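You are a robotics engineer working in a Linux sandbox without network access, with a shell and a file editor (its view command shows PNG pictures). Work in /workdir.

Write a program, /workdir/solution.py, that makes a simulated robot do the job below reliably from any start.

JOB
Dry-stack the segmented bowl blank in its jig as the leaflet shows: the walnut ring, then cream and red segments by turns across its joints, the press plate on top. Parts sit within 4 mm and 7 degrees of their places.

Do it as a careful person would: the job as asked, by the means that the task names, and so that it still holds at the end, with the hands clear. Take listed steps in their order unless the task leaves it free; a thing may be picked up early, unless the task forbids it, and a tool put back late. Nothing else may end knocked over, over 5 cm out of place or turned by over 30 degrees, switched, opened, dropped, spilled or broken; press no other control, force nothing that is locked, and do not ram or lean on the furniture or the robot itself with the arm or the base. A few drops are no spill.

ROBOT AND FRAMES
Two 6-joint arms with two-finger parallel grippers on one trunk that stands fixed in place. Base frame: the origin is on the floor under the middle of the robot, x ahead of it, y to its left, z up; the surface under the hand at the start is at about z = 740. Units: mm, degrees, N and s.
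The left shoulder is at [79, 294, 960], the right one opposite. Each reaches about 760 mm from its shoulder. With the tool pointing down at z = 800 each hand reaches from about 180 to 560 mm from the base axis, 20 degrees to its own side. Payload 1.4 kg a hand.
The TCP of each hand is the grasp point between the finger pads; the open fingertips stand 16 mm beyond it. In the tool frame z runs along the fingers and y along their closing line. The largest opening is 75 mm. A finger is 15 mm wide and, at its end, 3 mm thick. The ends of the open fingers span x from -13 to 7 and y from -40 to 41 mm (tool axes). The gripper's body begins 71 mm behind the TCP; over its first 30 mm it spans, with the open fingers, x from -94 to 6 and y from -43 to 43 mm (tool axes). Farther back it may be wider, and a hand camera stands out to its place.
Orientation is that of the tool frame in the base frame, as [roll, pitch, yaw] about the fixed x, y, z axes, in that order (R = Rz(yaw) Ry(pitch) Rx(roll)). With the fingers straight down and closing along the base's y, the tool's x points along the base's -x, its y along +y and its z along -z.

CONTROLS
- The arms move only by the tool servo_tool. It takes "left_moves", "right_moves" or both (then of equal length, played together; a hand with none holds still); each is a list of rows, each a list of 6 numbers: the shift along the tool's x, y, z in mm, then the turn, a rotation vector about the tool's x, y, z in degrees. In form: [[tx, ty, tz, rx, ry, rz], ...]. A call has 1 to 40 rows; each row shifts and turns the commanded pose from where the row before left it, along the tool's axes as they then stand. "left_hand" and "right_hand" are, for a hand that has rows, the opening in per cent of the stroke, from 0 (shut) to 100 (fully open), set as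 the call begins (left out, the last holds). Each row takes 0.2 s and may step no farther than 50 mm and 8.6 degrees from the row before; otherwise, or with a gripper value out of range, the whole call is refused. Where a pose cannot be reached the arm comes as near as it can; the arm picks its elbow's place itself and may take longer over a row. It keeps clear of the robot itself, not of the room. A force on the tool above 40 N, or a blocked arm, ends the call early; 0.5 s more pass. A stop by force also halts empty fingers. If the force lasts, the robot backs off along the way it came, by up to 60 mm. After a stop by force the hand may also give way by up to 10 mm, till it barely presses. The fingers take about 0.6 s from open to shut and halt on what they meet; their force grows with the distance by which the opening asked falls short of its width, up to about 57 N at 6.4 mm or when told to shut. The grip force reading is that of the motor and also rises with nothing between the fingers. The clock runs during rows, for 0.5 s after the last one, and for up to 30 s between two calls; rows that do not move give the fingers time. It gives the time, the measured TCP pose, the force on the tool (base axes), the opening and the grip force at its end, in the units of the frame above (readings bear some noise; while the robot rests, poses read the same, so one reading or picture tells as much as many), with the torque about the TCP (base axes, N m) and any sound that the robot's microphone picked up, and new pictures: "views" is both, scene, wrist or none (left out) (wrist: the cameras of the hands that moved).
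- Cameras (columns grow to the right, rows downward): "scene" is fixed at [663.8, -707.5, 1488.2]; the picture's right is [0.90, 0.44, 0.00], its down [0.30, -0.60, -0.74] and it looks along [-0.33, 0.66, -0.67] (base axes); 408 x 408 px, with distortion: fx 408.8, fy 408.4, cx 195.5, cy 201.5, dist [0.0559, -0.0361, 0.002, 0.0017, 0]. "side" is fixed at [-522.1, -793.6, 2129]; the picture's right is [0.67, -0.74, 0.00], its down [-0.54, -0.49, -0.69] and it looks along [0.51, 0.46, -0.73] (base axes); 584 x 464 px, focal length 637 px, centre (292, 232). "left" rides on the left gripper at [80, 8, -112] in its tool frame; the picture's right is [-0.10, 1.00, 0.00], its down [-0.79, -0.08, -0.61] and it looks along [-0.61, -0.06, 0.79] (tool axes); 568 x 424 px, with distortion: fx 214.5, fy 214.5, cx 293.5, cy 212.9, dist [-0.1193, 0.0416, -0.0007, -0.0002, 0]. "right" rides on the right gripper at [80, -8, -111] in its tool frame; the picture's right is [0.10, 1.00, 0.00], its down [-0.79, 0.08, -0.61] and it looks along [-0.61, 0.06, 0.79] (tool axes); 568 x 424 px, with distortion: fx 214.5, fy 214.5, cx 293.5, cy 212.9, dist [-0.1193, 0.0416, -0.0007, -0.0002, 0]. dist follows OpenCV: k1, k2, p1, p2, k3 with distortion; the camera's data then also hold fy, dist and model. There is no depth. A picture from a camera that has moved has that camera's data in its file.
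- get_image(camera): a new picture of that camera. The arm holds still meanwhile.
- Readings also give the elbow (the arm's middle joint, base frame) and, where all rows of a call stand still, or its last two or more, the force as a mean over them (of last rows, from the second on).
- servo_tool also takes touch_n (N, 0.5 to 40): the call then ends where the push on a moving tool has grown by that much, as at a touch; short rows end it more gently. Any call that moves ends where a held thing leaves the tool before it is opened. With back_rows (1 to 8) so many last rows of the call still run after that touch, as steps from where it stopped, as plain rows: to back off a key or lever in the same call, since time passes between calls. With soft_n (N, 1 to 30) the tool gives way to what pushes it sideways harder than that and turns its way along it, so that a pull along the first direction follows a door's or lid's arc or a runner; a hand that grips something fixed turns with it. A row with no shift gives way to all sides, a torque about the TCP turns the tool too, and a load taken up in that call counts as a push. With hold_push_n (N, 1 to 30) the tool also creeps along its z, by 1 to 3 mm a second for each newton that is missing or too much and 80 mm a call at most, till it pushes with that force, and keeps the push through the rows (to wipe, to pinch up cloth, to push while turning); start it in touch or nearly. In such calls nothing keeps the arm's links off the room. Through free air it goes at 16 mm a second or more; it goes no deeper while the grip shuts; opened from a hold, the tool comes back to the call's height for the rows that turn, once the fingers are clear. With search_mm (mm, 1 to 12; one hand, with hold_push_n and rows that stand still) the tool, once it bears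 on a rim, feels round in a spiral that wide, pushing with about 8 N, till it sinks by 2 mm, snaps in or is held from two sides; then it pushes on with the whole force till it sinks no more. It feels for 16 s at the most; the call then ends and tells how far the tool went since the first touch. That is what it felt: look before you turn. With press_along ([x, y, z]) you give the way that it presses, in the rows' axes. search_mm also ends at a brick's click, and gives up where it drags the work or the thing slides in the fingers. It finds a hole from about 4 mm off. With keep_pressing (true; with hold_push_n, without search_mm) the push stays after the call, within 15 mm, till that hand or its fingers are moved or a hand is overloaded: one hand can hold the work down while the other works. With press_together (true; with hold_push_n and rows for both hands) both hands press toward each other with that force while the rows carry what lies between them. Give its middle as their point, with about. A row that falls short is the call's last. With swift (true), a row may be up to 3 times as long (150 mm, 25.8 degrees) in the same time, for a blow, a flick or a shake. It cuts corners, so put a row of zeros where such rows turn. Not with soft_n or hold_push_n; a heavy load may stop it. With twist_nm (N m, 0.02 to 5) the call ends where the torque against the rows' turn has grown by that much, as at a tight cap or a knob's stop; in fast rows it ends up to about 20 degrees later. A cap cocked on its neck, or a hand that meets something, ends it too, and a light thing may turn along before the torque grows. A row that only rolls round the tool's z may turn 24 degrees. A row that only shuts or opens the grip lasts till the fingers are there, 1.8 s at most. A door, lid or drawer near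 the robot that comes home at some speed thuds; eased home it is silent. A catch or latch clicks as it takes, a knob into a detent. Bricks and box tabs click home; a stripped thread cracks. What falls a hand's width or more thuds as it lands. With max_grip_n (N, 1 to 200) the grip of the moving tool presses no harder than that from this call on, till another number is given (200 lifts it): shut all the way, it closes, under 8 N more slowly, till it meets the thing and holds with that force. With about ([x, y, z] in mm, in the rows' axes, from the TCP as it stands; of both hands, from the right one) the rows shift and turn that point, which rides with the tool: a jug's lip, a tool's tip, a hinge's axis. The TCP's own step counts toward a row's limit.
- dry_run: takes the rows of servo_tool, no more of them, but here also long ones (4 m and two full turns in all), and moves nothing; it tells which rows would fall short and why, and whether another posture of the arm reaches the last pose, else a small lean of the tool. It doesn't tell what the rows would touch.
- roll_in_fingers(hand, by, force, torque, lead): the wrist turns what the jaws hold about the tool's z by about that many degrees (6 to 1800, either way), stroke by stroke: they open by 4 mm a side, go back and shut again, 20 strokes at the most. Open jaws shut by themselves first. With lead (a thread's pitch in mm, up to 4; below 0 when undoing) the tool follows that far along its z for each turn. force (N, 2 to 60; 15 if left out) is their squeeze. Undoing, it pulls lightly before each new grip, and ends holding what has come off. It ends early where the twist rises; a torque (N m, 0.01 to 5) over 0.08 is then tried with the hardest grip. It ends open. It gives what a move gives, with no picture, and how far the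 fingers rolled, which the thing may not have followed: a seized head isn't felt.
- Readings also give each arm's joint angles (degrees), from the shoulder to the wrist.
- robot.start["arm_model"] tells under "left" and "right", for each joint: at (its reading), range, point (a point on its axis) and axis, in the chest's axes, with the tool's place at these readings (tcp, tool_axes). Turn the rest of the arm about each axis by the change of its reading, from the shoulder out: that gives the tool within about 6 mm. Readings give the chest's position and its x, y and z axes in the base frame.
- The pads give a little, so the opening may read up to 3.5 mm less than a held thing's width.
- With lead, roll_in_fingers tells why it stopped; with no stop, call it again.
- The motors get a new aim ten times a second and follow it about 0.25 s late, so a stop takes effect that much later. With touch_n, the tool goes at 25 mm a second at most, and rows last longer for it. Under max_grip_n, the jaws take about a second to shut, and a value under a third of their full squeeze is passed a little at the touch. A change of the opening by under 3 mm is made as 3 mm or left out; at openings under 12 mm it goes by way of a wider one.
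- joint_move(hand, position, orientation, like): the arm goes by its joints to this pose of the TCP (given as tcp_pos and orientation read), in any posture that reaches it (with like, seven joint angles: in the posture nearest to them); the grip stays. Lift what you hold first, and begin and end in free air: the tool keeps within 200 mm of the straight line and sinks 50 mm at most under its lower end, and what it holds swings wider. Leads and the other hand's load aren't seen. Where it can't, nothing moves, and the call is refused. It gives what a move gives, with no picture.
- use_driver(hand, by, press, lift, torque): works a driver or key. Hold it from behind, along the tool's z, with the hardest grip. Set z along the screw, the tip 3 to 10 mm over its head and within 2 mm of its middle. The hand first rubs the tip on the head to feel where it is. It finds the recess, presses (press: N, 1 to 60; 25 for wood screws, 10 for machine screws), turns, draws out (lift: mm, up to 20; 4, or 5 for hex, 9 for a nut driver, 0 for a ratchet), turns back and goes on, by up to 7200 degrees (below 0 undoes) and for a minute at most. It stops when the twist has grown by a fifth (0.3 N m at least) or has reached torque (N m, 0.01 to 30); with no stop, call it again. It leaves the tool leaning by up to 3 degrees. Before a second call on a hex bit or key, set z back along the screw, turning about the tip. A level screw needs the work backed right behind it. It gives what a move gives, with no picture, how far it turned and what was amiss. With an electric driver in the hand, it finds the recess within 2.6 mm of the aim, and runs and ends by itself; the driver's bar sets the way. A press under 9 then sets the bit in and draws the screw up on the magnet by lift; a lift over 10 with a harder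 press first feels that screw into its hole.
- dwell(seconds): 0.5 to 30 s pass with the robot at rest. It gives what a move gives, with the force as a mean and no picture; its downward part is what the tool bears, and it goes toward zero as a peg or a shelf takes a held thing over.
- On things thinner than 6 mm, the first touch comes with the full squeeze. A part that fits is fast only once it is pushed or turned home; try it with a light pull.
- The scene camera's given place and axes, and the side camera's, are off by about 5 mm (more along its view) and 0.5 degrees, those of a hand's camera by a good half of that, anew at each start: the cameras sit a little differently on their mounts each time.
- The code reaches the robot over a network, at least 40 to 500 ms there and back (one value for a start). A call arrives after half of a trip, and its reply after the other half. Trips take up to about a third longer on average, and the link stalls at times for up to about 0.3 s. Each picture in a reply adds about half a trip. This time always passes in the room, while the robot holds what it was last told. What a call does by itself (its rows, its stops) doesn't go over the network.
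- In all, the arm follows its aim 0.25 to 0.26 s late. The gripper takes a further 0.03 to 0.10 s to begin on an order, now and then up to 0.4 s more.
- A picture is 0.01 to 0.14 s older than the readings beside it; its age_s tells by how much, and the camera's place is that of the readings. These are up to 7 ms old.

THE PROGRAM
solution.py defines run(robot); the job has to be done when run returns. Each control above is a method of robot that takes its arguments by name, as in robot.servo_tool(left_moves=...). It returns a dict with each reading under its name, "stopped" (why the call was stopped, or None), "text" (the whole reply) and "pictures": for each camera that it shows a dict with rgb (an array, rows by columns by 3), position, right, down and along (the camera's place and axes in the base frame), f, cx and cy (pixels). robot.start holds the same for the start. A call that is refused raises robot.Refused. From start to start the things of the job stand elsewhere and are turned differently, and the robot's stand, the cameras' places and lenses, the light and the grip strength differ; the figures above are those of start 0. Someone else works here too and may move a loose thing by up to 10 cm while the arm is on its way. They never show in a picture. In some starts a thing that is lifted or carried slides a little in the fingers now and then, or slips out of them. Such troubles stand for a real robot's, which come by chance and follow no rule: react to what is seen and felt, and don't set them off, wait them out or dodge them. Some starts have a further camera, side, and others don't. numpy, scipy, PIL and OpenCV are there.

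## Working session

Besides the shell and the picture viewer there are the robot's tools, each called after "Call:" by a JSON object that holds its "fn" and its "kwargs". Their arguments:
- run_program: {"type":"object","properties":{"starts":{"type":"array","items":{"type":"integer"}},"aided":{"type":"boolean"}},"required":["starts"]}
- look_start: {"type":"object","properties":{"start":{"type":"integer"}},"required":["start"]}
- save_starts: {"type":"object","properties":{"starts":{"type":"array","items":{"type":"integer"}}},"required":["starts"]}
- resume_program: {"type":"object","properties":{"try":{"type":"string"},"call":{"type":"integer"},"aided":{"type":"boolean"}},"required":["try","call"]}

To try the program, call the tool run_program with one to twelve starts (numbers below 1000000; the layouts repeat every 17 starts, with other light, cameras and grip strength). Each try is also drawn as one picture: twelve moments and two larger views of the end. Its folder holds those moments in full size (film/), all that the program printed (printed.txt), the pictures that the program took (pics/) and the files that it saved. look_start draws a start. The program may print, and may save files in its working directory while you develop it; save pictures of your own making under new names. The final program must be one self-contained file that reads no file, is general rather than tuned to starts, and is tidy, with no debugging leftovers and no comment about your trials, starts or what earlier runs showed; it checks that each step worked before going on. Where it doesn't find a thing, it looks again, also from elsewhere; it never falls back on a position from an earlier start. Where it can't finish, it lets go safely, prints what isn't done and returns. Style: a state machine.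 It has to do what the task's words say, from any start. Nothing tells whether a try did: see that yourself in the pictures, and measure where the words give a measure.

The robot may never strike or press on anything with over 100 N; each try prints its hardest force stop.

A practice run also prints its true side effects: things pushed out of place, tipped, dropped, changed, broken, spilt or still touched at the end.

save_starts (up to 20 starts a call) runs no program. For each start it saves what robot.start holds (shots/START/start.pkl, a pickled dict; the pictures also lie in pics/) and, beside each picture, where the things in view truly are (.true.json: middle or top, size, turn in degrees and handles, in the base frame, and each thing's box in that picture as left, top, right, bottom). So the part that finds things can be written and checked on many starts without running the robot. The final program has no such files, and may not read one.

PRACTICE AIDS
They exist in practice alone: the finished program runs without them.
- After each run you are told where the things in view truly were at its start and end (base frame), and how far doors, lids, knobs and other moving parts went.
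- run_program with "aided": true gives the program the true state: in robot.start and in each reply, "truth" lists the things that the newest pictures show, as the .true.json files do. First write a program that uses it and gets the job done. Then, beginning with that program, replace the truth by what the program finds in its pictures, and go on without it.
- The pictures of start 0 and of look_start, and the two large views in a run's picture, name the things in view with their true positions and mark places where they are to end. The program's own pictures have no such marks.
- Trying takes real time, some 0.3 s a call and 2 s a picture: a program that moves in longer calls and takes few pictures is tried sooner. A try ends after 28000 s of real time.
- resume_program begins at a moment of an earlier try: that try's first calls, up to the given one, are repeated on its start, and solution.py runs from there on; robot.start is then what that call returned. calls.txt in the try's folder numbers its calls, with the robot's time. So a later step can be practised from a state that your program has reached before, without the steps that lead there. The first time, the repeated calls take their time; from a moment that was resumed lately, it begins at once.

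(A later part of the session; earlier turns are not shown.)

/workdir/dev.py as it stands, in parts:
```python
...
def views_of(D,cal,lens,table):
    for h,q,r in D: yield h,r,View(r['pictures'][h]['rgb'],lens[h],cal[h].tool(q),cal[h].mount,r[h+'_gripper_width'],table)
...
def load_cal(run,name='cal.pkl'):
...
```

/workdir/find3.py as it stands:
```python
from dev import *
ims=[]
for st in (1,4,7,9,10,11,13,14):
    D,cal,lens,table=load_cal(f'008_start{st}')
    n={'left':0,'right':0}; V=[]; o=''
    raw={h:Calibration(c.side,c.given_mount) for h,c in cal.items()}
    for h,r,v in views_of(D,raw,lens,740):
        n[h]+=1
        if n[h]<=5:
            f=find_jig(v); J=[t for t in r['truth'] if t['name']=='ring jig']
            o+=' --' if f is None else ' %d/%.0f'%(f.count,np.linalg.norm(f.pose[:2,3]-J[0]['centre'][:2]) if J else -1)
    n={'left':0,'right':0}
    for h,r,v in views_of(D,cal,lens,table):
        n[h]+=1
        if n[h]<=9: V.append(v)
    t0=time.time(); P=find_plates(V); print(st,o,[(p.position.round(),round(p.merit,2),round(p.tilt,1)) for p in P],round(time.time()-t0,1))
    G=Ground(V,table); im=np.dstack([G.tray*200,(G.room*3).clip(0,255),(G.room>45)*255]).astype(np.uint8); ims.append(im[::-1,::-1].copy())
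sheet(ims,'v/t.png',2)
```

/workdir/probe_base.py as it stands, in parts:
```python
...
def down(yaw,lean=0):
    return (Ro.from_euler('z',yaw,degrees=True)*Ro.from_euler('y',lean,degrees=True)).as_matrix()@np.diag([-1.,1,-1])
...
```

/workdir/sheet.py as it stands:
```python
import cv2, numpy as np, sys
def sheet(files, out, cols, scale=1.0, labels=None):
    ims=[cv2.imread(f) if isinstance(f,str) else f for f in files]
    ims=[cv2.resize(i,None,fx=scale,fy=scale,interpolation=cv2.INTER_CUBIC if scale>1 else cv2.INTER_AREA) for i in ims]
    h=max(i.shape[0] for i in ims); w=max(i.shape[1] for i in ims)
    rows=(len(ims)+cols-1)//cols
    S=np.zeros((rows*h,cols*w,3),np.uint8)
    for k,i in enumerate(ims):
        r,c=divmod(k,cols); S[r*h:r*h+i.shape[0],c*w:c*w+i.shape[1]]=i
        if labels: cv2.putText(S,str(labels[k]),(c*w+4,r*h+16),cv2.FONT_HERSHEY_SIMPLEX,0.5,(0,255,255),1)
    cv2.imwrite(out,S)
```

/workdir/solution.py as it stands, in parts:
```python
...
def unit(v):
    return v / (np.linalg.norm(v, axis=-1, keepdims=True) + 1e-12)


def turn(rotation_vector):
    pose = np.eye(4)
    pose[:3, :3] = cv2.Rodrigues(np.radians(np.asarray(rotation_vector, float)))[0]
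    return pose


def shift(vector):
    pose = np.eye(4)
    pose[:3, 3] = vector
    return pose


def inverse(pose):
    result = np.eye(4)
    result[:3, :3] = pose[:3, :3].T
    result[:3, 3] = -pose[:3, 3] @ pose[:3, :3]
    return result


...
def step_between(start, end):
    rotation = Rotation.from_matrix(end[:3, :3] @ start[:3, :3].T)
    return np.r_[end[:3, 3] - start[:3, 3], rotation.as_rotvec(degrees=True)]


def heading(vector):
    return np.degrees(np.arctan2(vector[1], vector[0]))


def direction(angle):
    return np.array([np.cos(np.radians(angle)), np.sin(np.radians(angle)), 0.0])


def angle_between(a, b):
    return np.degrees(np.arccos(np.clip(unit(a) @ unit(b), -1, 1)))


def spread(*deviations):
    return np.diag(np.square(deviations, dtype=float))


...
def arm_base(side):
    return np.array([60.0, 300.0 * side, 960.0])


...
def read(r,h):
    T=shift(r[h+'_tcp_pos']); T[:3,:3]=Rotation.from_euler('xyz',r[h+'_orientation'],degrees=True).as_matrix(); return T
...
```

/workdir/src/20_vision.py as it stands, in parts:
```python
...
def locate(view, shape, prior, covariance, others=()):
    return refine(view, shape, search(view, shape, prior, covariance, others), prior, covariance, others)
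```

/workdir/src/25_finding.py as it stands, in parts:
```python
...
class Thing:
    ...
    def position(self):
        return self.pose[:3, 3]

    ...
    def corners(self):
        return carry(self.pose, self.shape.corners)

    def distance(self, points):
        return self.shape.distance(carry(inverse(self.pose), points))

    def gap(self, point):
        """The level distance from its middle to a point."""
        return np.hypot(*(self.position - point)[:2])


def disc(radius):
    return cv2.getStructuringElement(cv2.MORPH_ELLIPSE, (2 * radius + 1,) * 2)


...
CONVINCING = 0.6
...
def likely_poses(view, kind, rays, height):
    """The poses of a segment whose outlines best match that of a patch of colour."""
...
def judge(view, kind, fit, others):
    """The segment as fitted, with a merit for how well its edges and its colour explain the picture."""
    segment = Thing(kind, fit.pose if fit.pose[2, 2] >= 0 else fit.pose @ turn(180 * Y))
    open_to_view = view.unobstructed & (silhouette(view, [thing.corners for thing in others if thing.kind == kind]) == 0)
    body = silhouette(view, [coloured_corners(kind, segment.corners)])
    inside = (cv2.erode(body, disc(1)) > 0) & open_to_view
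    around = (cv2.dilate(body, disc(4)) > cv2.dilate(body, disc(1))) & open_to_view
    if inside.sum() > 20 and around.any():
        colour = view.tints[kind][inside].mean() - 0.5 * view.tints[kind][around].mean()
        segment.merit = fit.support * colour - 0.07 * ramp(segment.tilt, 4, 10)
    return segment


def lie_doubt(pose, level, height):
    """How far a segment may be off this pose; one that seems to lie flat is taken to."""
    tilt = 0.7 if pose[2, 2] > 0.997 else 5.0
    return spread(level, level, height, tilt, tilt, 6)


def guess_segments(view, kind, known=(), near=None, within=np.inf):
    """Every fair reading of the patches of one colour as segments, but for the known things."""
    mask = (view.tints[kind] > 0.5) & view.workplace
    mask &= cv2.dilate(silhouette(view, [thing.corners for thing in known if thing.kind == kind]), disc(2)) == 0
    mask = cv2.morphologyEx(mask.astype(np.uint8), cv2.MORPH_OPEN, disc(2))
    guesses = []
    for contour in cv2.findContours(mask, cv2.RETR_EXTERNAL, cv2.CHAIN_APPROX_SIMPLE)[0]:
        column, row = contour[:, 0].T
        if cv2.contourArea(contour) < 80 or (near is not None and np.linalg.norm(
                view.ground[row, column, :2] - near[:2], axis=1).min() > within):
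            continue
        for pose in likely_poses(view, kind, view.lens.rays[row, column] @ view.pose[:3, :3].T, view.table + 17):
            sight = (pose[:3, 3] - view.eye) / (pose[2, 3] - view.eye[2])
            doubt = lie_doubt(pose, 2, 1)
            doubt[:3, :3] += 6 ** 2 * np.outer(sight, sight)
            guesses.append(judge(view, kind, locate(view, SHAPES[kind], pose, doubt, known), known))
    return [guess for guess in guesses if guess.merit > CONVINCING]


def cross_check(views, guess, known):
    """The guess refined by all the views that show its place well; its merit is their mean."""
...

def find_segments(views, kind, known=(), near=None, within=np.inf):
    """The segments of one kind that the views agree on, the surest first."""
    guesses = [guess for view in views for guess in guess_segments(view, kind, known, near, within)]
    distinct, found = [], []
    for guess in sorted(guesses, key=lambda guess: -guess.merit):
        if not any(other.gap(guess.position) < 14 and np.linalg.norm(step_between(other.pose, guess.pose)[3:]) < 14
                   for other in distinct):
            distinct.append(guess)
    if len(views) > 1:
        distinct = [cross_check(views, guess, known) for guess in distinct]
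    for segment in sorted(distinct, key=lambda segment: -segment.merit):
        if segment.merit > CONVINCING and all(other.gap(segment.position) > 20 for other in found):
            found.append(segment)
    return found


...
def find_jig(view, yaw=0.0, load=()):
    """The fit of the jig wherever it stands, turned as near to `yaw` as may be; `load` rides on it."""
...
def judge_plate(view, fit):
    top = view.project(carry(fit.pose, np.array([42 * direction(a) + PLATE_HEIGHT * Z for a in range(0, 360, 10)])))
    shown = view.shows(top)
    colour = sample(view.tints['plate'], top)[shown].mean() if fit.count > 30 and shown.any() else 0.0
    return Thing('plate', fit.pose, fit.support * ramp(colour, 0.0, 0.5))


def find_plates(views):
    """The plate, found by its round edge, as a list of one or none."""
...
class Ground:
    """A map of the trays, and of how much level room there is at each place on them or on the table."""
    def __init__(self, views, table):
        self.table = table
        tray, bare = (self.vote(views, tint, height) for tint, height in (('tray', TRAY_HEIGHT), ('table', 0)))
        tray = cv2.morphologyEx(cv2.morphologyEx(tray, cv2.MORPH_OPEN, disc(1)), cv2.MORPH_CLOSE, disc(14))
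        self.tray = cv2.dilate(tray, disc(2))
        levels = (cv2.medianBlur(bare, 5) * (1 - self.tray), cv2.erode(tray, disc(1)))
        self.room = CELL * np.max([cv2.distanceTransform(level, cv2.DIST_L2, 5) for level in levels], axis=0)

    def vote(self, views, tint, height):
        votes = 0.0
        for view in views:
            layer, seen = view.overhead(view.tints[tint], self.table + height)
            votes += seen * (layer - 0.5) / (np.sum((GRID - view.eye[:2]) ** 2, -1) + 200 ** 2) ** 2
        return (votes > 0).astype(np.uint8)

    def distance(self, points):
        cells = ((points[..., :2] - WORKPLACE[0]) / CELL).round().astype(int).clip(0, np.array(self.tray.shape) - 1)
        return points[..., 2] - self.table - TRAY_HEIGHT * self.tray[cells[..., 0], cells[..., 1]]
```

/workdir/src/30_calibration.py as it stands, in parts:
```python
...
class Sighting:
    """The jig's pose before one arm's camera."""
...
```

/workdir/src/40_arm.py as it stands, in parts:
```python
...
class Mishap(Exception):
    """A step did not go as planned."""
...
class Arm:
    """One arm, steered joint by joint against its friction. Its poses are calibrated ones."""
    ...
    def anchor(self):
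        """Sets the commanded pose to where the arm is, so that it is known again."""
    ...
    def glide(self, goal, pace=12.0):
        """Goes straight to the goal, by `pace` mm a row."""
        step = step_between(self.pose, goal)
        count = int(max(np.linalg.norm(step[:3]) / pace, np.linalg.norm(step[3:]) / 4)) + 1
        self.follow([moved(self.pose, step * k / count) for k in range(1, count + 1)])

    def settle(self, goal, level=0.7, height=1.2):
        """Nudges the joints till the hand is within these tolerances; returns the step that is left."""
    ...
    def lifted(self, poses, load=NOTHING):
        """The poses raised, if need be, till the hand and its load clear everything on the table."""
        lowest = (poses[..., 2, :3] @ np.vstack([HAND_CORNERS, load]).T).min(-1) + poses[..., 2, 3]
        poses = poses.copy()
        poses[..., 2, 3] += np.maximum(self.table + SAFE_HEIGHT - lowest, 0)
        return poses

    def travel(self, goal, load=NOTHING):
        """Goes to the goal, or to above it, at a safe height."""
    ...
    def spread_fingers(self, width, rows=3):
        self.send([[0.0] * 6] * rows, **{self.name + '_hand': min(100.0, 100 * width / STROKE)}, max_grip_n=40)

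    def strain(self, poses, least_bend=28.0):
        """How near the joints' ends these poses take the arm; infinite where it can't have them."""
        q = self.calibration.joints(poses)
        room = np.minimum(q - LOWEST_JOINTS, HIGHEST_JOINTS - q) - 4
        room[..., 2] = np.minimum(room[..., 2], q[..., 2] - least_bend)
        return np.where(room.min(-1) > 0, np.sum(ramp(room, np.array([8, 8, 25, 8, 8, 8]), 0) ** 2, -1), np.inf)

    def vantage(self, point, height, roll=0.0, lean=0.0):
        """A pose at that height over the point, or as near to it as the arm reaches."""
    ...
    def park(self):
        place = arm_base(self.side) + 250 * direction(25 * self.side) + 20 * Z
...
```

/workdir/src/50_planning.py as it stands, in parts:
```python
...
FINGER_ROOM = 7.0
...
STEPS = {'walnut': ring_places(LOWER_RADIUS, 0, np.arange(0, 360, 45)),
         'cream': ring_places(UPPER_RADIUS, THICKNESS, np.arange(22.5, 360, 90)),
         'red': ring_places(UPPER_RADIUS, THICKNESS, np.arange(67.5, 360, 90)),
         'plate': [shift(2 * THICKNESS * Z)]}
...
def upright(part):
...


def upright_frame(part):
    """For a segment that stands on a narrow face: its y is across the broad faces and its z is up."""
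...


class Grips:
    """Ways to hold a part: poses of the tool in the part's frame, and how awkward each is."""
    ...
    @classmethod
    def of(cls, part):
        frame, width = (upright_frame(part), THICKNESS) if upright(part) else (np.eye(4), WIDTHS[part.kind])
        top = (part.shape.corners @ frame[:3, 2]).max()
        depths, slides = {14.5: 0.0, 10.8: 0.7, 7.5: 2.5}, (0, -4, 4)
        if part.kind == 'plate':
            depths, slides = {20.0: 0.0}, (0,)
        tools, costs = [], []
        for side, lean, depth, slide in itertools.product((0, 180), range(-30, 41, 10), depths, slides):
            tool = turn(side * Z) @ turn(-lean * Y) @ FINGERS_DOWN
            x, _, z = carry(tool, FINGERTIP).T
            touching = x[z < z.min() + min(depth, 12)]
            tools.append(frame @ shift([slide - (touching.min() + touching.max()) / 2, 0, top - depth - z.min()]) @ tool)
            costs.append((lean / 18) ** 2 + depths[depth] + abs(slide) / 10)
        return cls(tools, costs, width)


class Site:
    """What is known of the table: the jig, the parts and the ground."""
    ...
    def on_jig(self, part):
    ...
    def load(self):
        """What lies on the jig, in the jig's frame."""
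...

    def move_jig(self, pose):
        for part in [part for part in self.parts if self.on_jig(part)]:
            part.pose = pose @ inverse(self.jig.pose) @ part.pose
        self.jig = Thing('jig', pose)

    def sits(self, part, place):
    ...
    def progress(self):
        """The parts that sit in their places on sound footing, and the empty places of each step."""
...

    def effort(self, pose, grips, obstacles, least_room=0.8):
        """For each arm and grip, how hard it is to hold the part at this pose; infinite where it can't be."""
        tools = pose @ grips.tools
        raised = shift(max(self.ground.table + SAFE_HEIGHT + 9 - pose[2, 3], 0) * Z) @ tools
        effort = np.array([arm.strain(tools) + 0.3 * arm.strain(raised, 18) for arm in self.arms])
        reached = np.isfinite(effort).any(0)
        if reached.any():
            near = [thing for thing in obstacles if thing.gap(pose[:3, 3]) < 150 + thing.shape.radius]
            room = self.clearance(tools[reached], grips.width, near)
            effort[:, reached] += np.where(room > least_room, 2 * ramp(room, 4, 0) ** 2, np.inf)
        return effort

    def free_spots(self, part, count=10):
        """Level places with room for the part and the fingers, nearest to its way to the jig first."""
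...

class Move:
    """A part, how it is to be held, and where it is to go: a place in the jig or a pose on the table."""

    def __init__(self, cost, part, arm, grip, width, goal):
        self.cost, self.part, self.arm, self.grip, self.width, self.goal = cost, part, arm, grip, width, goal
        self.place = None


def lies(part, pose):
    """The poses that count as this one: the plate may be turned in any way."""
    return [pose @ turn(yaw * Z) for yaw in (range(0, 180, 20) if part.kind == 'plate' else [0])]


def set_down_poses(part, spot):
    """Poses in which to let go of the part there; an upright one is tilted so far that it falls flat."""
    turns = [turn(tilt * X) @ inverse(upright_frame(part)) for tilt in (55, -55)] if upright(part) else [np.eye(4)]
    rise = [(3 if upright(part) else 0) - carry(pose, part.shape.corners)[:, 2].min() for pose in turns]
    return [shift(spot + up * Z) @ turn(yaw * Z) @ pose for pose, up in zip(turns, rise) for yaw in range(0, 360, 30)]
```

```bash
cd /workdir; python - <<'E'
s=open('src/50_planning.py').read()
a=s.index("class Move:")
s=s[:a]+'''def lies(part, pose):
    """The poses that count as this one: the plate may be turned in any way."""
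    return [pose @ turn(yaw * Z) for yaw in (range(0, 180, 20) if part.kind == 'plate' else [0])]


def set_down_poses(part, spot):
    """Poses in which to let go of the part there; an upright one is tilted so far that it falls flat."""
    turns = [turn(tilt * X) @ inverse(upright_frame(part)) for tilt in (55, -55)] if upright(part) else [np.eye(4)]
    rise = [(3 if upright(part) else 0) - carry(pose, part.shape.corners)[:, 2].min() for pose in turns]
    return [shift(spot + up * Z) @ turn(yaw * Z) @ pose for pose, up in zip(turns, rise) for yaw in range(0, 360, 30)]


class Options:
    """Poses that a part might have, with the effort for each pose, arm and grip."""

    def __init__(self, site, poses, grips, obstacles, in_jig=False, least_room=0.8):
        self.site, self.poses, self.grips, self.in_jig = site, poses, grips, in_jig
        self.efforts = np.array([site.effort(pose, grips, obstacles, least_room) for pose in poses])
        self.least = (self.efforts + grips.costs).min()

    @classmethod
    def on_table(cls, site, part, grips):
        poses = [pose for spot in site.free_spots(part) for pose in set_down_poses(part, spot)]
        return cls(site, poses or [part.pose], grips, site.others(part))


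class Move:
    """The easiest way to take a part from where it lies to one of the poses offered."""

    def __init__(self, part, start, end):
        total = start.efforts.min(0) + end.efforts.min(0) + start.grips.costs
        arm, grip = np.unravel_index(total.argmin(), total.shape)
        self.part, self.site, self.cost = part, start.site, total.min()
        self.arm, self.grip, self.width = self.site.arms[arm], start.grips.tools[grip], start.grips.width
        self.start = start.poses[start.efforts[:, arm, grip].argmin()]
        self.aim_at(end.poses[end.efforts[:, arm, grip].argmin()], end.in_jig)

    def aim_at(self, pose, in_jig):
        self.in_jig, self.end = in_jig, inverse(self.site.jig.pose) @ pose if in_jig else pose

    @property
    def goal(self):
        return self.site.jig.pose @ self.end if self.in_jig else self.end


DETOUR = 4.0


def move_aside(site, part, start, place=None):
    """A move to a free spot, and the cost of going on from there to the place."""
    spots = Options.on_table(site, part, start.grips)
    onward = np.zeros(len(spots.poses))
    if place:
        onward = (spots.efforts + place.efforts.min(0) + start.grips.costs).min((1, 2))
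    spots.efforts += onward[:, None, None] + np.linspace(0, 1, len(onward))[:, None, None]
    move = Move(part, start, spots)
    return move, onward[[pose is move.end for pose in spots.poses].index(True)]


def possible_moves(site, whim):
    """Moves that bring the job on, the best first. `whim` varies the choice of grips after a failure."""
    seated, empty = site.progress()
    kind, places = next(iter(empty.items()))
    loose = [part for part in site.parts if part not in seated]
    strays = sorted((part for part in loose if site.on_jig(part)), key=lambda part: -part.position[2])
    wanted = strays or [part for part in loose if part.kind == kind]
    starts = {part: Options(site, lies(part, part.pose), Grips.of(part, whim), site.others(part)) for part in wanted}
    ready = [part for part in wanted if part.kind == kind and not upright(part) and len(strays) < 2]
    if ready:
        obstacles = [thing for thing in site.others(None) if thing not in strays]
        ends = [Options(site, lies(ready[0], site.jig.pose @ place), starts[ready[0]].grips, obstacles, True)
                for place in places]
        moves = [[Move(part, starts[part], end) for end in ends] for part in ready]
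        costs = np.array([[move.cost for move in row] for row in moves])
        relayed = np.array([[starts[part].least + end.least + DETOUR for end in ends] for part in ready])
        apart = [3.0 * all(part.gap(end.poses[0][:3, 3]) > 45 for part in seated) for end in ends]
        pairs = zip(*linear_sum_assignment(np.minimum(costs, relayed).clip(0, 99)))
        for i, j in sorted(pairs, key=lambda pair: min(costs[pair], relayed[pair]) + apart[pair[1]]):
            if relayed[i, j] < costs[i, j]:
                relay, onward = move_aside(site, ready[i], starts[ready[i]], ends[j])
                if onward < costs[i, j] - DETOUR / 2:
                    yield relay
            yield moves[i][j]
    for part in wanted:
        if part in strays or upright(part):
            yield move_aside(site, part, starts[part])[0]
'''
s=s.replace("    def of(cls, part):","    def of(cls, part, whim=0):")
s=s.replace("        return cls(tools, costs, width)","        return cls(tools, costs + min(whim, 4) * np.random.default_rng(whim).random(len(costs)), width)")
open('src/50_planning.py','w').write(s)

s=open('src/25_finding.py').read()
s=s.replace('def guess_segments(view, kind, known=(), near=None, within=np.inf):','def guess_segments(view, kind, known, heights, near=None):')
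s=s.replace("""        if cv2.contourArea(contour) < 80 or (near is not None and np.linalg.norm(
                view.ground[row, column, :2] - near[:2], axis=1).min() > within):
            continue
        for pose in likely_poses(view, kind, view.lens.rays[row, column] @ view.pose[:3, :3].T, view.table + 17):
""","""        if cv2.contourArea(contour) < 80:
            continue
        rays = view.lens.rays[row, column] @ view.pose[:3, :3].T
        for pose in itertools.chain(*(likely_poses(view, kind, rays, height) for height in heights)):
            if near is not None and np.linalg.norm(pose[:2, 3] - near[:2]) > 30:
                continue
""")
s=s.replace("def find_segments(views, kind, known=(), near=None, within=np.inf):","def find_segments(views, kind, known, heights):")
s=s.replace("guess_segments(view, kind, known, near, within)]","guess_segments(view, kind, known, heights)]")
s=s.replace("""    if len(views) > 1:
        distinct = [cross_check(views, guess, known) for guess in distinct]
    for segment in sorted(distinct, key=lambda segment: -segment.merit):
        if segment.merit > CONVINCING and all(other.gap(segment.position) > 20 for other in found):
""","""    for segment in sorted((cross_check(views, guess, known) for guess in distinct), key=lambda found: -found.merit):
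        if segment.merit > CONVINCING and all(other.distance(segment.position) > 5 for other in [*known, *found]):
""")
s=s.replace('''    """The segment as fitted, with a merit for how well its edges and its colour explain the picture."""
''','''    """The part as fitted, with a merit for how well its edges and its colour explain the picture."""
    if kind == 'plate':
        return judge_plate(view, fit)
''')
open('src/25_finding.py','w').write(s)
E
cat > src/60_job.py <<'E'


# ----------------------------------------------------------------- the job

def in_axes_of(pose, covariance):
    """A covariance given in the pose's axes, in those of the base."""
    axes = np.kron(np.eye(2), pose[:3, :3])
    return axes @ covariance @ axes.T


def backed_off(tool, distance):
    """The tool drawn back as nearly upward as the part between its fingers allows."""
    return shift(distance * unit(Z - tool[2, 1] * tool[:3, 1])) @ tool


class Job:
    """The state machine. Each state is a method that returns the next one."""

    JIG_VIEWS = [(170, -100, 0), (145, -70, -20), (150, 0, -35), (200, 0, 0), (145, 70, -20), (170, 100, 0)]
    TABLE_VIEWS = [(-20, 400, 0), (-30, 240, 6), (35, 250, 6), (20, 400, 0)]
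    MOST_MISHAPS, MOST_MOVES = 20, 70

    def __init__(self, robot):
        self.arms = [Arm(robot, name) for name in ('left', 'right')]
        self.arm = self.arms[0]
        self.site = Site(self.arms)
        self.move = None
        self.hold = None  # the pose of the held part in the tool's frame
        self.calibrated = self.surveyed = False
        self.mishaps = self.moves = self.whim = 0

    def run(self):
        state = self.calibrate
        while state:
            try:
                state = state()
            except Mishap as mishap:
                print(f'{state.__name__}: {mishap}')
                self.mishaps += 1
                self.whim += 1
                self.surveyed = False
                state = self.recover if self.mishaps < self.MOST_MISHAPS else self.finish

    # ---- states

    def calibrate(self):
        sightings = []
        for arm in self.arms:
            self.use(arm)
            arm.spread_fingers(STROKE)
            for height, roll, lean in self.JIG_VIEWS:
                view, fit = self.look_at_jig(height, roll * arm.side, lean)
                if fit.count > 90 and fit.support > 0.85:
                    sightings.append(Sighting(arm.calibration, arm.q, view, fit))
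        if len(sightings) < len(self.JIG_VIEWS):
            raise Mishap('too few clear views of the jig')
        table = calibrate([arm.calibration for arm in self.arms], sightings)
        for arm in self.arms:
            arm.table = table
        self.site.move_jig(sightings[-1].pose)
        self.calibrated = True
        return self.survey

    def survey(self):
        """Finds every part anew, from ever more sides till all are found."""
        site, views = self.site, []
        site.parts = [part for part in site.parts if site.on_jig(part)]
        for roll in (0, 75, -75):
            for arm in sorted(self.arms, key=lambda arm: arm is not self.arm):
                self.use(arm)
                arm.spread_fingers(STROKE)
                view, _ = self.look_at_jig(150, roll, -10)
                self.check_load(view)
                views.append(view)
                arm.spread_fingers(0)
                for yaw, reach, lean in self.TABLE_VIEWS:
                    point = arm_base(arm.side) + reach * direction(yaw * arm.side)
                    arm.travel(arm.vantage(point, 210, roll, lean))
                    views.append(arm.look())
            site.ground = Ground(views, self.arm.table)
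            loose = site.find_loose(views)
            if len(site.parts) + sum(part.merit > 0.72 for part in loose) == sum(map(len, STEPS.values())):
                break
        site.parts += loose
        self.surveyed = True
        return self.plan

    def plan(self):
        if not self.surveyed:
            return self.survey
        if not self.site.progress()[1] or self.moves == self.MOST_MOVES:
            return self.finish
        self.move = next((move for move in possible_moves(self.site, self.whim) if np.isfinite(move.cost)), None)
        if self.move is None:
            self.mishaps += self.MOST_MISHAPS // 4
            raise Mishap('no part that is needed next can be taken to its place')
        self.move.part.pose = self.move.start
        self.moves += 1
        return self.approach

    def approach(self):
        move, arm, part = self.move, self.move.arm, self.move.part
        self.use(arm)
        arm.spread_fingers(move.width + 2 * FINGER_ROOM)
        arm.travel(part.pose @ move.grip)
        arm.anchor()
        view = arm.look()
        if self.site.on_jig(part):
            self.track_jig(view)
        self.find_again(view, part)
        if np.linalg.norm(step_between(move.start, part.pose)[3:]) > 12 or not self.can_hold(part.pose, move.grip):
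            return self.plan
        return self.grip

    def grip(self):
        move, arm, part = self.move, self.arm, self.move.part
        tool = part.pose @ move.grip
        above = backed_off(tool, 28 if part.kind == 'plate' else 22)
        arm.glide(above)
        arm.settle(above, 2.0, 3.0)
        arm.glide(tool, 7)
        miss = arm.settle(tool, 1.8, 1.2)
        if np.linalg.norm(miss[:3]) > 4:
            raise Mishap('the fingers are blocked on their way to the part')
        self.hold = shift(miss[:3] @ tool[:3, :3] * [1, 0, 1]) @ inverse(move.grip)
        arm.spread_fingers(0, rows=6)
        self.feel_hold()
        arm.glide(above, 7)
        return self.carry

    def carry(self):
        move, arm = self.move, self.arm
        arm.travel(move.goal @ inverse(self.hold), carry(self.hold, move.part.shape.corners))
        self.take_aim()
        if not move.in_jig:
            return self.set_aside
        if not self.can_hold(move.goal, inverse(self.hold), least_room=-1.5):
            raise Mishap('the part cannot be put in its place as it is held')
        return self.fit_plate if move.part.kind == 'plate' else self.fit_segment

    def fit_segment(self):
        """Goes down outside the ring, slides in between the neighbours over the fence, and sets down."""
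        self.bring(9 * Y + 22 * Z, 1.5, 2.5)
        self.bring(9 * Y + 8.5 * Z, 1.2, 1.2)
        self.steer(9 * Y + 8.5 * Z, 0.9)
        self.bring(-0.3 * Y + 8 * Z, 0.7, 1.2)
        self.steer(-0.3 * Y + 8 * Z, 0.6)
        self.lower()
        return self.release

    def fit_plate(self):
        above = (PIN_HEIGHT - 2 * THICKNESS + 3) * Z
        self.bring(above, 0.7, 1.2)
        self.steer(above, 0.5)
        self.lower()
        return self.release

    def set_aside(self):
        self.bring(8 * Z, 3.0, 2.5)
        self.arm.glide(self.tool_for(-Z), 4)
        return self.release

    def release(self):
        arm, part = self.arm, self.move.part
        part.pose = arm.pose @ self.hold
        self.hold = None
        arm.spread_fingers(self.move.width + 2 * FINGER_ROOM)
        arm.glide(backed_off(arm.pose, 28), 6)
        return self.inspect

    def inspect(self):
        move, arm, part = self.move, self.arm, self.move.part
        arm.glide(arm.lifted(backed_off(arm.pose, 15)))
        view = arm.look()
        if move.in_jig:
            self.track_jig(view)
        self.find_again(view, part)
        if move.in_jig:
            if not self.check_load(view):
                raise Mishap('a part in the jig is not where it was')
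            self.whim = 0 if self.site.sits(part, move.end) else self.whim + 1
        return self.plan

    def recover(self):
        """Takes a part that is still held to a free spot; otherwise frees the hand."""
        arm, move = self.arm, self.move
        if self.hold is not None and self.feels_part():
            spots = Options.on_table(self.site, move.part, Grips([inverse(self.hold)], [0], move.width))
            move.aim_at(spots.poses[spots.efforts[:, self.arms.index(arm), 0].round().argmin()], False)
            return self.carry
        if self.hold is not None:
            self.site.parts.remove(move.part)
            self.hold = None
            if arm.opening > 5:
                arm.spread_fingers(arm.opening + 2 * FINGER_ROOM)
        arm.glide(arm.lifted(backed_off(arm.pose, 15)), 7)
        return self.survey if self.calibrated else self.calibrate

    def finish(self):
        for arm in self.arms:
            arm.park()
        empty = self.site.progress()[1] if self.site.jig else STEPS
        for kind, places in empty.items():
            print(f'not done: {len(places)} x {kind} not in place')
        if not empty:
            print('The blank is stacked and the press plate is on.')

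    # ---- steps that states share

    def use(self, arm):
        for other in self.arms:
            if other is not arm:
                other.park()
        self.arm = arm

    def look_at_jig(self, height, roll, lean):
        """A view of the jig and its fit; where the jig isn't seen, it is sought all over the table."""
        arm, site = self.arm, self.site
        poses = [arm.vantage(site.jig.position, height, roll, lean)] if site.jig else []
        poses += [arm.vantage(np.array([330, y, 0]), 250, side_roll) for side_roll in (0, 70) for y in (100, -50, 250)]
        for pose in poses:
            arm.travel(pose)
            view = arm.look()
            fit = find_jig(view, heading(site.jig.pose[:3, 0]), site.load()) if site.jig else find_jig(view)
            if fit:
                site.move_jig(fit.pose)
                return view, fit
        raise Mishap('the jig is not to be seen')

    def track_jig(self, view):
        site = self.site
        yaw = heading(site.jig.pose[:3, 0])
        level = shift([*site.jig.position[:2], view.table + JIG_HEIGHT]) @ turn(yaw * Z)
        fit = locate(view, site.jig.shape, level, spread(2.5, 2.5, 1.2, 0.4, 0.4, 1), site.others(site.jig))
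        if fit.support < 0.7:
            fit = find_jig(view, yaw, site.load())
        if fit is None:
            raise Mishap('the jig is not where it was')
        site.move_jig(fit.pose)

    def find_again(self, view, part):
        others = self.site.others(part)
        doubt = spread(4, 4, 2.5, 1.5, 1.5, 0.1) if part.kind == 'plate' else lie_doubt(part.pose, 4, 2.5)
        guesses = [judge(view, part.kind, locate(view, part.shape, part.pose, doubt, others), others)]
        guesses[0].merit += 0.08
        if part.kind != 'plate':
            guesses += guess_segments(view, part.kind, others, [part.position[2]], part.position)
        best = max(guesses, key=lambda guess: guess.merit)
        if best.merit < CONVINCING:
            self.site.parts.remove(part)
            raise Mishap(f'the {part.kind} part is not where it was')
        part.pose = best.pose

    def check_load(self, view):
        """Measures anew what the view shows of the parts on the jig. Forgets those that are gone."""
        site, all_there = self.site, True
        for part in [part for part in site.parts if site.on_jig(part)]:
            others = site.others(part)
            fit = locate(view, part.shape, part.pose, spread(1.2, 1.2, 0.4, 0.4, 0.4, 2), others)
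            if fit.count >= 12 and fit.support > 0.7:
                part.pose = fit.pose
            elif fit.count >= 14 and fit.support < 0.35:
                site.parts.remove(part)
                all_there = False
        return all_there

    def can_hold(self, pose, grip, least_room=0.0):
        grips = Grips([grip], [0], self.move.width)
        effort = self.site.effort(pose, grips, self.site.others(self.move.part), least_room, leeway=3)
        return np.isfinite(effort[self.arms.index(self.arm), 0])

    def feels_part(self):
        return self.move.width - 6 < self.arm.opening < self.move.width + 6

    def feel_hold(self):
        if not self.feels_part():
            raise Mishap(f'the fingers do not hold the {self.move.part.kind} part')

    def take_aim(self):
        """Looks how the part lies in the fingers and, if it goes there, where the jig is."""
        self.feel_hold()
        part, view = self.move.part, self.arm.look()
        prior = view.tool @ self.hold
        fits = [locate(view, part.shape, prior, in_axes_of(view.tool, spread(slide, 0.8, slide, 0.6, swing, 0.6)))
                for slide, swing in ((1.2, 1.5), (5, 9))]
        fit = fits[fits[1].support > fits[0].support + 0.1]
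        if fit.support < 0.55 and self.move.in_jig:
            raise Mishap('the part lies askew in the fingers')
        self.hold, part.pose = inverse(view.tool) @ fit.pose, fit.pose
        if self.move.in_jig:
            self.track_jig(view)

    def tool_for(self, offset):
        """The tool's pose that has the held part at this offset from its goal."""
        goal = self.move.goal
        return (goal @ shift(offset) if self.move.in_jig else shift(offset) @ goal) @ inverse(self.hold)

    def bring(self, offset, level, height):
        tool = self.tool_for(offset)
        self.arm.glide(tool, 12 if np.linalg.norm(tool[:3, 3] - self.arm.pose[:3, 3]) > 20 else 4)
        if np.linalg.norm(self.arm.settle(tool, level, height)[:3]) > 4:
            raise Mishap('the part is blocked on its way')

    def steer(self, offset, level):
        """Corrects the held part's place by pictures till it is within the tolerance."""
        for _ in range(3):
            self.take_aim()
            miss = step_between(self.arm.pose, self.tool_for(offset))
            if np.hypot(*miss[:2]) < 1.3 * level:
                return
            self.arm.settle(self.tool_for(offset), level, 1.2)
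            if np.hypot(*miss[:2]) < 2.2 * level:
                return

    def lower(self):
        tool = self.tool_for(-1.0 * Z)
        self.arm.glide(tool, 3)
        self.feel_hold()
        if self.arm.pose[2, 3] > tool[2, 3] + 2.5:
            self.arm.settle(self.tool_for(0 * Z), 1.0, 1.2)
        if self.arm.pose[2, 3] > tool[2, 3] + 4:
            raise Mishap('the part does not go down into its place')


def run(robot):
    Job(robot).run()
E
python - <<'E'
s=open('/workdir/src/50_planning.py').read()
s=s.replace('''    def move_jig(self, pose):
        for part in''','''    def find_loose(self, views):
        """The parts that the views show besides the known ones, no more of a kind than there are."""
        known, table, found = self.others(None), self.ground.table, []
        heights = table + np.array([17, 37, 56] if self.parts else [17, 37])
        for kind, places in STEPS.items():
            missing = len(places) - sum(part.kind == kind for part in self.parts)
            if missing:
                found += (find_plates(views) if kind == 'plate' else find_segments(views, kind, known, heights))[:missing]
        for part in found:
            if part.tilt < 4 and not self.on_jig(part):
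                part.pose = shift(-self.ground.distance(part.position) * Z - part.shape.corners[:, 2].min() * Z) @ part.pose
        return found

    def move_jig(self, pose):
        for part in''')
s=s.replace("def effort(self, pose, grips, obstacles, least_room=0.8):","def effort(self, pose, grips, obstacles, least_room=0.8, leeway=0):")
s=s.replace("arm.strain(tools) + 0.3 * arm.strain(raised, 18)","arm.strain(tools, 30, leeway) + 0.3 * arm.strain(raised, 20, leeway)")
open('/workdir/src/50_planning.py','w').write(s)
s=open('/workdir/src/40_arm.py').read()
s=s.replace("least_bend=28.0):","least_bend, leeway=0):")
s=s.replace("""HIGHEST_JOINTS - q) - 4
        room[..., 2] = np.minimum(room[..., 2], q[..., 2] - least_bend)""","""HIGHEST_JOINTS - q) - 4 + leeway
        room[..., 2] = np.minimum(room[..., 2], q[..., 2] - least_bend + 2 * leeway)""")
open('/workdir/src/40_arm.py','w').write(s)
E
cat > hook.py <<'E'


# ======================= development only
import pickle, time as _time
np.set_printoptions(precision=1, suppress=True, linewidth=200)
LOG = []
KIND = {'walnut segment': 'walnut', 'maple segment': 'cream', 'padauk segment': 'red', 'ring jig': 'jig'}
class Recorder:
    def __init__(s, robot):
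        s.robot, s.start, s.Refused, s.n, s.truth, s.t, s.state = robot, robot.start, robot.Refused, 0, None, 0, ''
    def __getattr__(s, name):
        def call(**kw):
            s.n += 1
            r = getattr(s.robot, name)(**kw)
            s.t = r.get('time_s', s.t)
            if name == 'get_image':
                s.truth = r.get('truth'); s.rgb = r['pictures'][kw['camera']]['rgb']
            else:
                LOG.append(dict(type='call', n=s.n, name=name, state=s.state, kw=kw, r={k: v for k, v in r.items() if k not in ('pictures', 'truth')}))
            return r
        return call
def _truth_of(rec, kind, pos):
    c = [t for t in rec.truth or [] if KIND.get(t['name']) == kind]
    return min(c, key=lambda t: np.linalg.norm(t['centre'] - pos)) if c else None
def _belief(job):
    return dict(jig=job.site.jig and job.site.jig.pose.copy(), parts=[(p.kind, p.pose.copy()) for p in job.site.parts], hold=job.hold,
                part=job.site.parts.index(job.move.part) if job.move and job.move.part in job.site.parts else None,
                goal=job.move and job.move.goal)
def run(robot):
    rec = Recorder(robot); job = Job(rec)
    look = Arm.look
    def logged_look(arm):
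        v = look(arm)
        LOG.append(dict(type='view', n=rec.n, state=rec.state, arm=arm.name, q=arm.q, opening=arm.opening, truth=rec.truth, tool=v.tool, mount=arm.calibration.mount,
                        table=arm.table, jpg=cv2.imencode('.png', rec.rgb)[1], before=_belief(job)))
        return v
    Arm.look = logged_look
    def wrap(name):
        f = getattr(job, name)
        def state():
            rec.state = name; n0 = rec.n
            try: return f()
            finally:
                LOG.append(dict(type='state', name=name, n=rec.n, t=rec.t, after=_belief(job)))
                m = job.move; s = ''
                if name == 'plan' and m:
                    s = f"{m.part.kind} {m.part.position} tilt {m.part.tilt:.0f} {m.arm.name} cost {m.cost:.1f} lean {angle_between(m.grip[:3,2],-Z):.0f} -> {'jig' if m.in_jig else 'spot'} {m.end[:3,3]}"
                if name == 'survey': s = f"{[(k, sum(p.kind == k for p in job.site.parts)) for k in STEPS]} merit {min([p.merit for p in job.site.parts] or [0]):.2f}"
                if name == 'grip': s = f"width {job.arm.opening}"
                if name == 'inspect' and m.in_jig: s = f"miss {step_between(np.eye(4), inverse(m.goal) @ m.part.pose)}"
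                print(f'[{rec.n} {rec.t:.0f}s {_time.process_time():.0f}c] {name} {s}', flush=True)
        state.__name__ = name
        setattr(job, name, state)
    for name in ('calibrate survey plan approach grip carry fit_segment fit_plate set_aside release inspect recover drag_jig finish').split():
        if hasattr(job, name): wrap(name)
    for name in ('take_aim', 'track_jig', 'find_again'):
        def wrap2(name, f):
            def g(*a):
                try: return f(*a)
                finally: LOG.append(dict(type=name, n=rec.n, after=_belief(job)))
            setattr(job, name, g)
        wrap2(name, getattr(job, name))
    job.MOST_MOVES = DEV_MOVES or job.MOST_MOVES; job.MOST_MISHAPS = DEV_MISHAPS or job.MOST_MISHAPS
    try: job.run()
    except Exception:
        import traceback; traceback.print_exc(); print(traceback.format_exc())
    finally:
        pickle.dump(dict(log=LOG, cal={a.name: (a.calibration.values, a.calibration.given_mount) for a in job.arms},
                         start={k: v for k, v in robot.start.items()}), open('log.pkl', 'wb'))
        print(' ' * 3000)
E
cat > build.py <<'E'
import glob, sys
s = ''.join(open(f).read() for f in sorted(glob.glob('/workdir/src/*.py')))
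if len(sys.argv) > 1:
    s += f'\nDEV_MOVES, DEV_MISHAPS = {sys.argv[1]}, {sys.argv[2]}\n' + open('/workdir/hook.py').read()
open('/workdir/solution.py', 'w').write(s)
compile(s, 'solution.py', 'exec'); print(s.count('\n'), 'lines')
E
python build.py 3 3; python -m pyflakes solution.py 2>/dev/null | head
cat > plan1.py <<'E'
from dev import *
st=int(sys.argv[1])
D,cal,lens,table=load_cal(f'008_start{st}')
class R: start=pickle.load(open(f'shots/{st}/start.pkl','rb'))
arms=[Arm(R,'left'),Arm(R,'right')]
n={'left':0,'right':0}; V=[]
for h,r,v in views_of(D,cal,lens,table):
    n[h]+=1
    if 4<n[h]<=9: V.append(v)
S=Site(arms); S.move_jig(find_jig(V[0]).pose); S.ground=Ground(V,table); t0=time.time(); S.parts=S.find_loose(V); print(len(S.parts),time.time()-t0)
while S.progress()[1]:
    t0=time.time(); m=next((m for m in possible_moves(S,0) if np.isfinite(m.cost)),None)
    if m is None: print('stuck'); break
    print(f"{m.part.kind} {m.part.position.round()} tilt {m.part.tilt:.0f} {m.arm.name} cost {m.cost:.1f} lean {angle_between(m.grip[:3,2],-Z):.0f} -> {'jig' if m.in_jig else 'spot'} {m.end[:3,3].round()} {time.time()-t0:.1f}s")
    m.part.pose=m.goal if not upright(m.part) else shift(m.goal[:3,3])
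E
python plan1.py 1; python plan1.py 10 | grep -v 'cost [01]\..*jig'
```

```text
1666 lines
17 21.88711166381836
walnut [267. 391. 758.] tilt 0 left cost 1.1 lean 0 -> jig [32. 32.  9.] 0.3s
walnut [397. 329. 758.] tilt 1 left cost 1.1 lean 0 -> jig [-0. 46.  9.] 0.3s
walnut [278. 514. 758.] tilt 0 left cost 1.1 lean 0 -> jig [46.  0.  9.] 0.2s
walnut [340. 299. 758.] tilt 1 left cost 1.1 lean 0 -> jig [-32.  32.   9.] 0.2s
walnut [338. 390. 758.] tilt 1 left cost 1.1 lean 0 -> jig [-46.   0.   9.] 0.2s
walnut [460. 338. 758.] tilt 2 left cost 1.1 lean 0 -> jig [-32. -32.   9.] 0.1s
walnut [372. 481. 758.] tilt 1 left cost 1.1 lean 0 -> jig [ -0. -46.   9.] 0.1s
walnut [208. 314. 750.] tilt 89 left cost 1.4 lean 90 -> spot [238. 103. 757.] 2.6s
walnut [238. 103. 757.] tilt 0 left cost 1.1 lean 0 -> jig [ 32. -32.   9.] 0.1s
cream [ 425. -107.  758.] tilt 1 right cost 0.1 lean 0 -> jig [-49. -20.  27.] 0.2s
cream [ 296. -140.  758.] tilt 0 left cost 0.4 lean 10 -> jig [49. 20. 27.] 0.1s
cream [ 359. -105.  758.] tilt 1 left cost 0.4 lean 10 -> jig [ 20. -49.  27.] 0.1s
cream [502. -69. 758.] tilt 1 right cost 1.3 lean 20 -> jig [-20.  49.  27.] 0.0s
red [ 429. -184.  758.] tilt 0 right cost 0.3 lean 0 -> jig [-20. -49.  27.] 0.2s
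red [ 352. -184.  758.] tilt 0 right cost 0.4 lean 10 -> jig [-49.  20.  27.] 0.1s
red [ 471. -264.  749.] tilt 1 right cost 5.8 lean 20 -> jig [ 49. -20.  27.] 0.1s
red [ 254. -216.  749.] tilt 0 right cost 6.6 lean 20 -> jig [20. 49. 27.] 0.0s
plate [482. 458. 740.] tilt 0 left cost 0.0 lean 0 -> jig [-0. -0. 36.] 0.0s
17 24.020146131515503
walnut [390. 231. 757.] tilt 1 left cost 2.4 lean 20 -> jig [  0. -46.   9.] 0.1s
walnut [376. 461. 748.] tilt 0 left cost 3.4 lean 0 -> jig [ 0. 46.  9.] 0.1s
walnut [561. 215. 748.] tilt 1 left cost 3.9 lean 10 -> jig [32. 32.  9.] 0.1s
walnut [312. 405. 757.] tilt 1 left cost 1.7 lean 0 -> spot [331.  46. 748.] 2.0s
cream [ 471. -206.  757.] tilt 1 right cost 0.7 lean 0 -> spot [331. -47. 748.] 2.2s
red [ 539. -370.  748.] tilt 1 right cost 4.4 lean 20 -> jig [20. 49. 27.] 0.0s
```

```bash
cd /workdir; python - <<'E'
s=open('src/25_finding.py').read()
a=s.index("        tray, bare = (self.vote"); b=s.index("    def vote(")
s=s[:a]+"""        grey, bare = (self.vote(views, tint, height) for tint, height in (('tray', TRAY_HEIGHT), ('table', 0)))
        for operation, radius in ((cv2.MORPH_OPEN, 1), (cv2.MORPH_CLOSE, 12), (cv2.MORPH_OPEN, 14)):
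            grey = cv2.morphologyEx(grey, operation, disc(radius))
        trays = np.zeros_like(grey)
        for contour in cv2.findContours(grey, cv2.RETR_EXTERNAL, cv2.CHAIN_APPROX_SIMPLE)[0]:
            cv2.fillConvexPoly(trays, cv2.boxPoints(cv2.minAreaRect(contour)).round().astype(np.int32), 1)
        self.tray = cv2.dilate(trays, disc(2))
        levels = (cv2.medianBlur(bare, 5) * (1 - self.tray), cv2.erode(trays, disc(1)))
        self.room = CELL * np.max([cv2.distanceTransform(level, cv2.DIST_L2, 5) for level in levels], axis=0)

"""+s[b:]
open('src/25_finding.py','w').write(s)
E
python find3.py >/dev/null; python build.py 3 3; wc -l src/*
```

```text
1670 lines
  124 src/00_geometry.py
  132 src/10_shapes.py
  234 src/20_vision.py
  243 src/25_finding.py
   98 src/30_calibration.py
  181 src/40_arm.py
  260 src/50_planning.py
  326 src/60_job.py
 1598 total
```

Call:
{"fn": "run_program", "kwargs": {"starts": [0,12], "aided": true}}

```text
start 0: the program ran to its end; ended at 280 s after 90 calls; force stops 0; side effects: sg walnut0 is still touched; picture: runs/010_start0/film.png
truly, at the start (base frame, mm): ring jig middle [455.0, 64.0, 779.0], turned -30.0 degrees; walnut segment middle [319.0, 264.0, 758.0], turned 85.0 degrees; walnut segment middle [331.0, 390.0, 758.0], turned -93.0 degrees; walnut segment middle [320.0, 512.0, 758.0], turned -50.0 degrees; walnut segment middle [394.0, 302.0, 758.0], turned -92.0 degrees; walnut segment middle [370.0, 385.0, 758.0], turned -89.0 degrees; walnut segment middle [383.0, 509.0, 758.0], turned 55.0 degrees; walnut segment middle [444.0, 302.0, 758.0], turned 85.0 degrees; walnut segment middle [517.0, 281.0, 758.0], turned -143.0 degrees; maple segment middle [315.0, -212.0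, 758.0], turned 33.0 degrees; padauk segment middle [311.0, -303.0, 758.0], turned -121.0 degrees; maple segment middle [406.0, -183.0, 758.0], turned 166.0 degrees; padauk segment middle [391.0, -356.0, 749.0], turned -89.0 degrees; maple segment middle [473.0, -156.0, 758.0], turned -96.0 degrees; padauk segment middle [473.0, -260.0, 758.0], turned -89.0 degrees; maple segment middle [537.0, -156.0, 758.0], turned -95.0 degrees
truly, at the end (base frame, mm): ring jig middle [455.0, 64.0, 779.0], turned -30.0 degrees; walnut segment middle [411.0, 56.0, 841.0], turned -74.0 degrees; walnut segment middle [331.0, 390.0, 758.0], turned -93.0 degrees; walnut segment middle [320.0, 512.0, 758.0], turned -50.0 degrees; walnut segment middle [394.0, 302.0, 758.0], turned -92.0 degrees; walnut segment middle [370.0, 385.0, 758.0], turned -89.0 degrees; walnut segment middle [383.0, 509.0, 758.0], turned 55.0 degrees; walnut segment middle [444.0, 302.0, 758.0], turned 85.0 degrees; walnut segment middle [517.0, 281.0, 758.0], turned -143.0 degrees; maple segment middle [315.0, -212.0, 758.0], turned 33.0 degrees; padauk segment middle [311.0, -303.0, 758.0], turned -121.0 degrees; maple segment middle [406.0, -183.0, 758.0], turned 166.0 degrees; padauk segment middle [391.0, -356.0, 749.0], turned -89.0 degrees; maple segment middle [473.0, -156.0, 758.0], turned -96.0 degrees; padauk segment middle [473.0, -260.0, 758.0], turned -89.0 degrees; maple segment middle [537.0, -156.0, 758.0], turned -95.0 degrees

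start 12: the program ran to its end; ended at 177 s after 65 calls; force stops 0; side effects: sg walnut3 is still touched; picture: runs/010_start12/film.png
truly, at the start (base frame, mm): ring jig middle [315.0, 97.0, 779.0], turned 41.0 degrees; walnut segment middle [220.0, 329.0, 758.0], turned -95.0 degrees; walnut segment middle [234.0, 397.0, 758.0], turned -153.0 degrees; walnut segment middle [223.0, 478.0, 758.0], turned 40.0 degrees; walnut segment middle [280.0, 323.0, 758.0], turned -100.0 degrees; walnut segment middle [289.0, 412.0, 758.0], turned -93.0 degrees; walnut segment middle [298.0, 502.0, 758.0], turned -99.0 degrees; walnut segment middle [344.0, 316.0, 758.0], turned -92.0 degrees; walnut segment middle [414.0, 347.0, 758.0], turned -87.0 degrees; maple segment middle [232.0, -193.0, 758.0], turned 3.0 degrees; padauk segment middle [236.0, -273.0, 758.0], turned 163.0 degrees; maple segment middle [307.0, -110.0, 758.0], turned -82.0 degrees; padauk segment middle [311.0, -214.0, 758.0], turned -88.0 degrees; maple segment middle [371.0, -107.0, 758.0], turned -94.0 degrees; padauk segment middle [375.0, -211.0, 758.0], turned -87.0 degrees; maple segment middle [456.0, -91.0, 758.0], turned -114.0 degrees
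truly, at the end (base frame, mm): ring jig middle [315.0, 97.0, 779.0], turned 41.0 degrees; walnut segment middle [220.0, 329.0, 758.0], turned -95.0 degrees; walnut segment middle [234.0, 397.0, 758.0], turned -153.0 degrees; walnut segment middle [223.0, 478.0, 758.0], turned 40.0 degrees; walnut segment middle [286.0, 132.0, 840.0], turned -139.0 degrees; walnut segment middle [289.0, 412.0, 758.0], turned -93.0 degrees; walnut segment middle [298.0, 502.0, 758.0], turned -99.0 degrees; walnut segment middle [344.0, 316.0, 758.0], turned -92.0 degrees; walnut segment middle [414.0, 347.0, 758.0], turned -87.0 degrees; maple segment middle [232.0, -193.0, 758.0], turned 3.0 degrees; padauk segment middle [236.0, -273.0, 758.0], turned 163.0 degrees; maple segment middle [307.0, -110.0, 758.0], turned -82.0 degrees; padauk segment middle [311.0, -214.0, 758.0], turned -88.0 degrees; maple segment middle [371.0, -107.0, 758.0], turned -94.0 degrees; padauk segment middle [375.0, -211.0, 758.0], turned -87.0 degrees; maple segment middle [456.0, -91.0, 758.0], turned -114.0 degrees
```

```bash
cd /workdir; for s in 0 12; do grep -v '^ *$' runs/010_start$s/printed.txt | cut -c1-220 | head -30; done
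```

```text
[28 71s 11c] calibrate 
[78 218s 89c] survey [('walnut', 8), ('cream', 4), ('red', 4), ('plate', 1)] merit 0.88
[78 218s 89c] plan walnut [318.3 265.1 758.4] tilt 1 left cost 1.1 lean 0 -> jig [-45.9   0.    9. ]
[83 260s 90c] approach 
[87 270s 90c] grip width 23.0
[90 280s 90c] carry 
Traceback (most recent call last):
  File "solution.py", line 1664, in run
    try: job.run()
         ~~~~~~~^^
  File "solution.py", line 1308, in run
    state = state()
  File "solution.py", line 1642, in state
    try: return f()
                ~^^
  File "solution.py", line 1406, in carry
    self.take_aim()
    ~~~~~~~~~~~~~^^
  File "solution.py", line 1659, in g
    try: return f(*a)
                ~^^^^
  File "solution.py", line 1558, in take_aim
    fit = fits[fits[1].support > fits[0].support + 0.1]
          ~~~~^^^^^^^^^^^^^^^^^^^^^^^^^^^^^^^^^^^^^^^^^
TypeError: list indices must be integers or slices, not numpy.bool
Traceback (most recent call last):
  File "solution.py", line 1664, in run
    try: job.run()
         ~~~~~~~^^
  File "solution.py", line 1308, in run
[29 72s 11c] calibrate 
[54 127s 42c] survey [('walnut', 8), ('cream', 4), ('red', 4), ('plate', 1)] merit 0.88
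[54 127s 42c] plan walnut [276.  323.7 758.7] tilt 0 left cost 1.1 lean 0 -> jig [-32.5  32.5   9. ]
[58 162s 42c] approach 
[62 171s 42c] grip width 23.1
[65 177s 42c] carry 
Traceback (most recent call last):
  File "solution.py", line 1664, in run
    try: job.run()
         ~~~~~~~^^
  File "solution.py", line 1308, in run
    state = state()
  File "solution.py", line 1642, in state
    try: return f()
                ~^^
  File "solution.py", line 1406, in carry
    self.take_aim()
    ~~~~~~~~~~~~~^^
  File "solution.py", line 1659, in g
    try: return f(*a)
                ~^^^^
  File "solution.py", line 1558, in take_aim
    fit = fits[fits[1].support > fits[0].support + 0.1]
          ~~~~^^^^^^^^^^^^^^^^^^^^^^^^^^^^^^^^^^^^^^^^^
TypeError: list indices must be integers or slices, not numpy.bool
Traceback (most recent call last):
  File "solution.py", line 1664, in run
    try: job.run()
         ~~~~~~~^^
  File "solution.py", line 1308, in run
```

```bash
cd /workdir; sed -i 's/fit = fits\[fits\[1\].support > fits\[0\].support + 0.1\]/fit = fits[1] if fits[1].support > fits[0].support + 0.1 else fits[0]/' src/60_job.py; sed -i 's/import traceback; traceback.print_exc(); print/import traceback; print/' hook.py; python build.py 30 6
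```

```text
1670 lines
```

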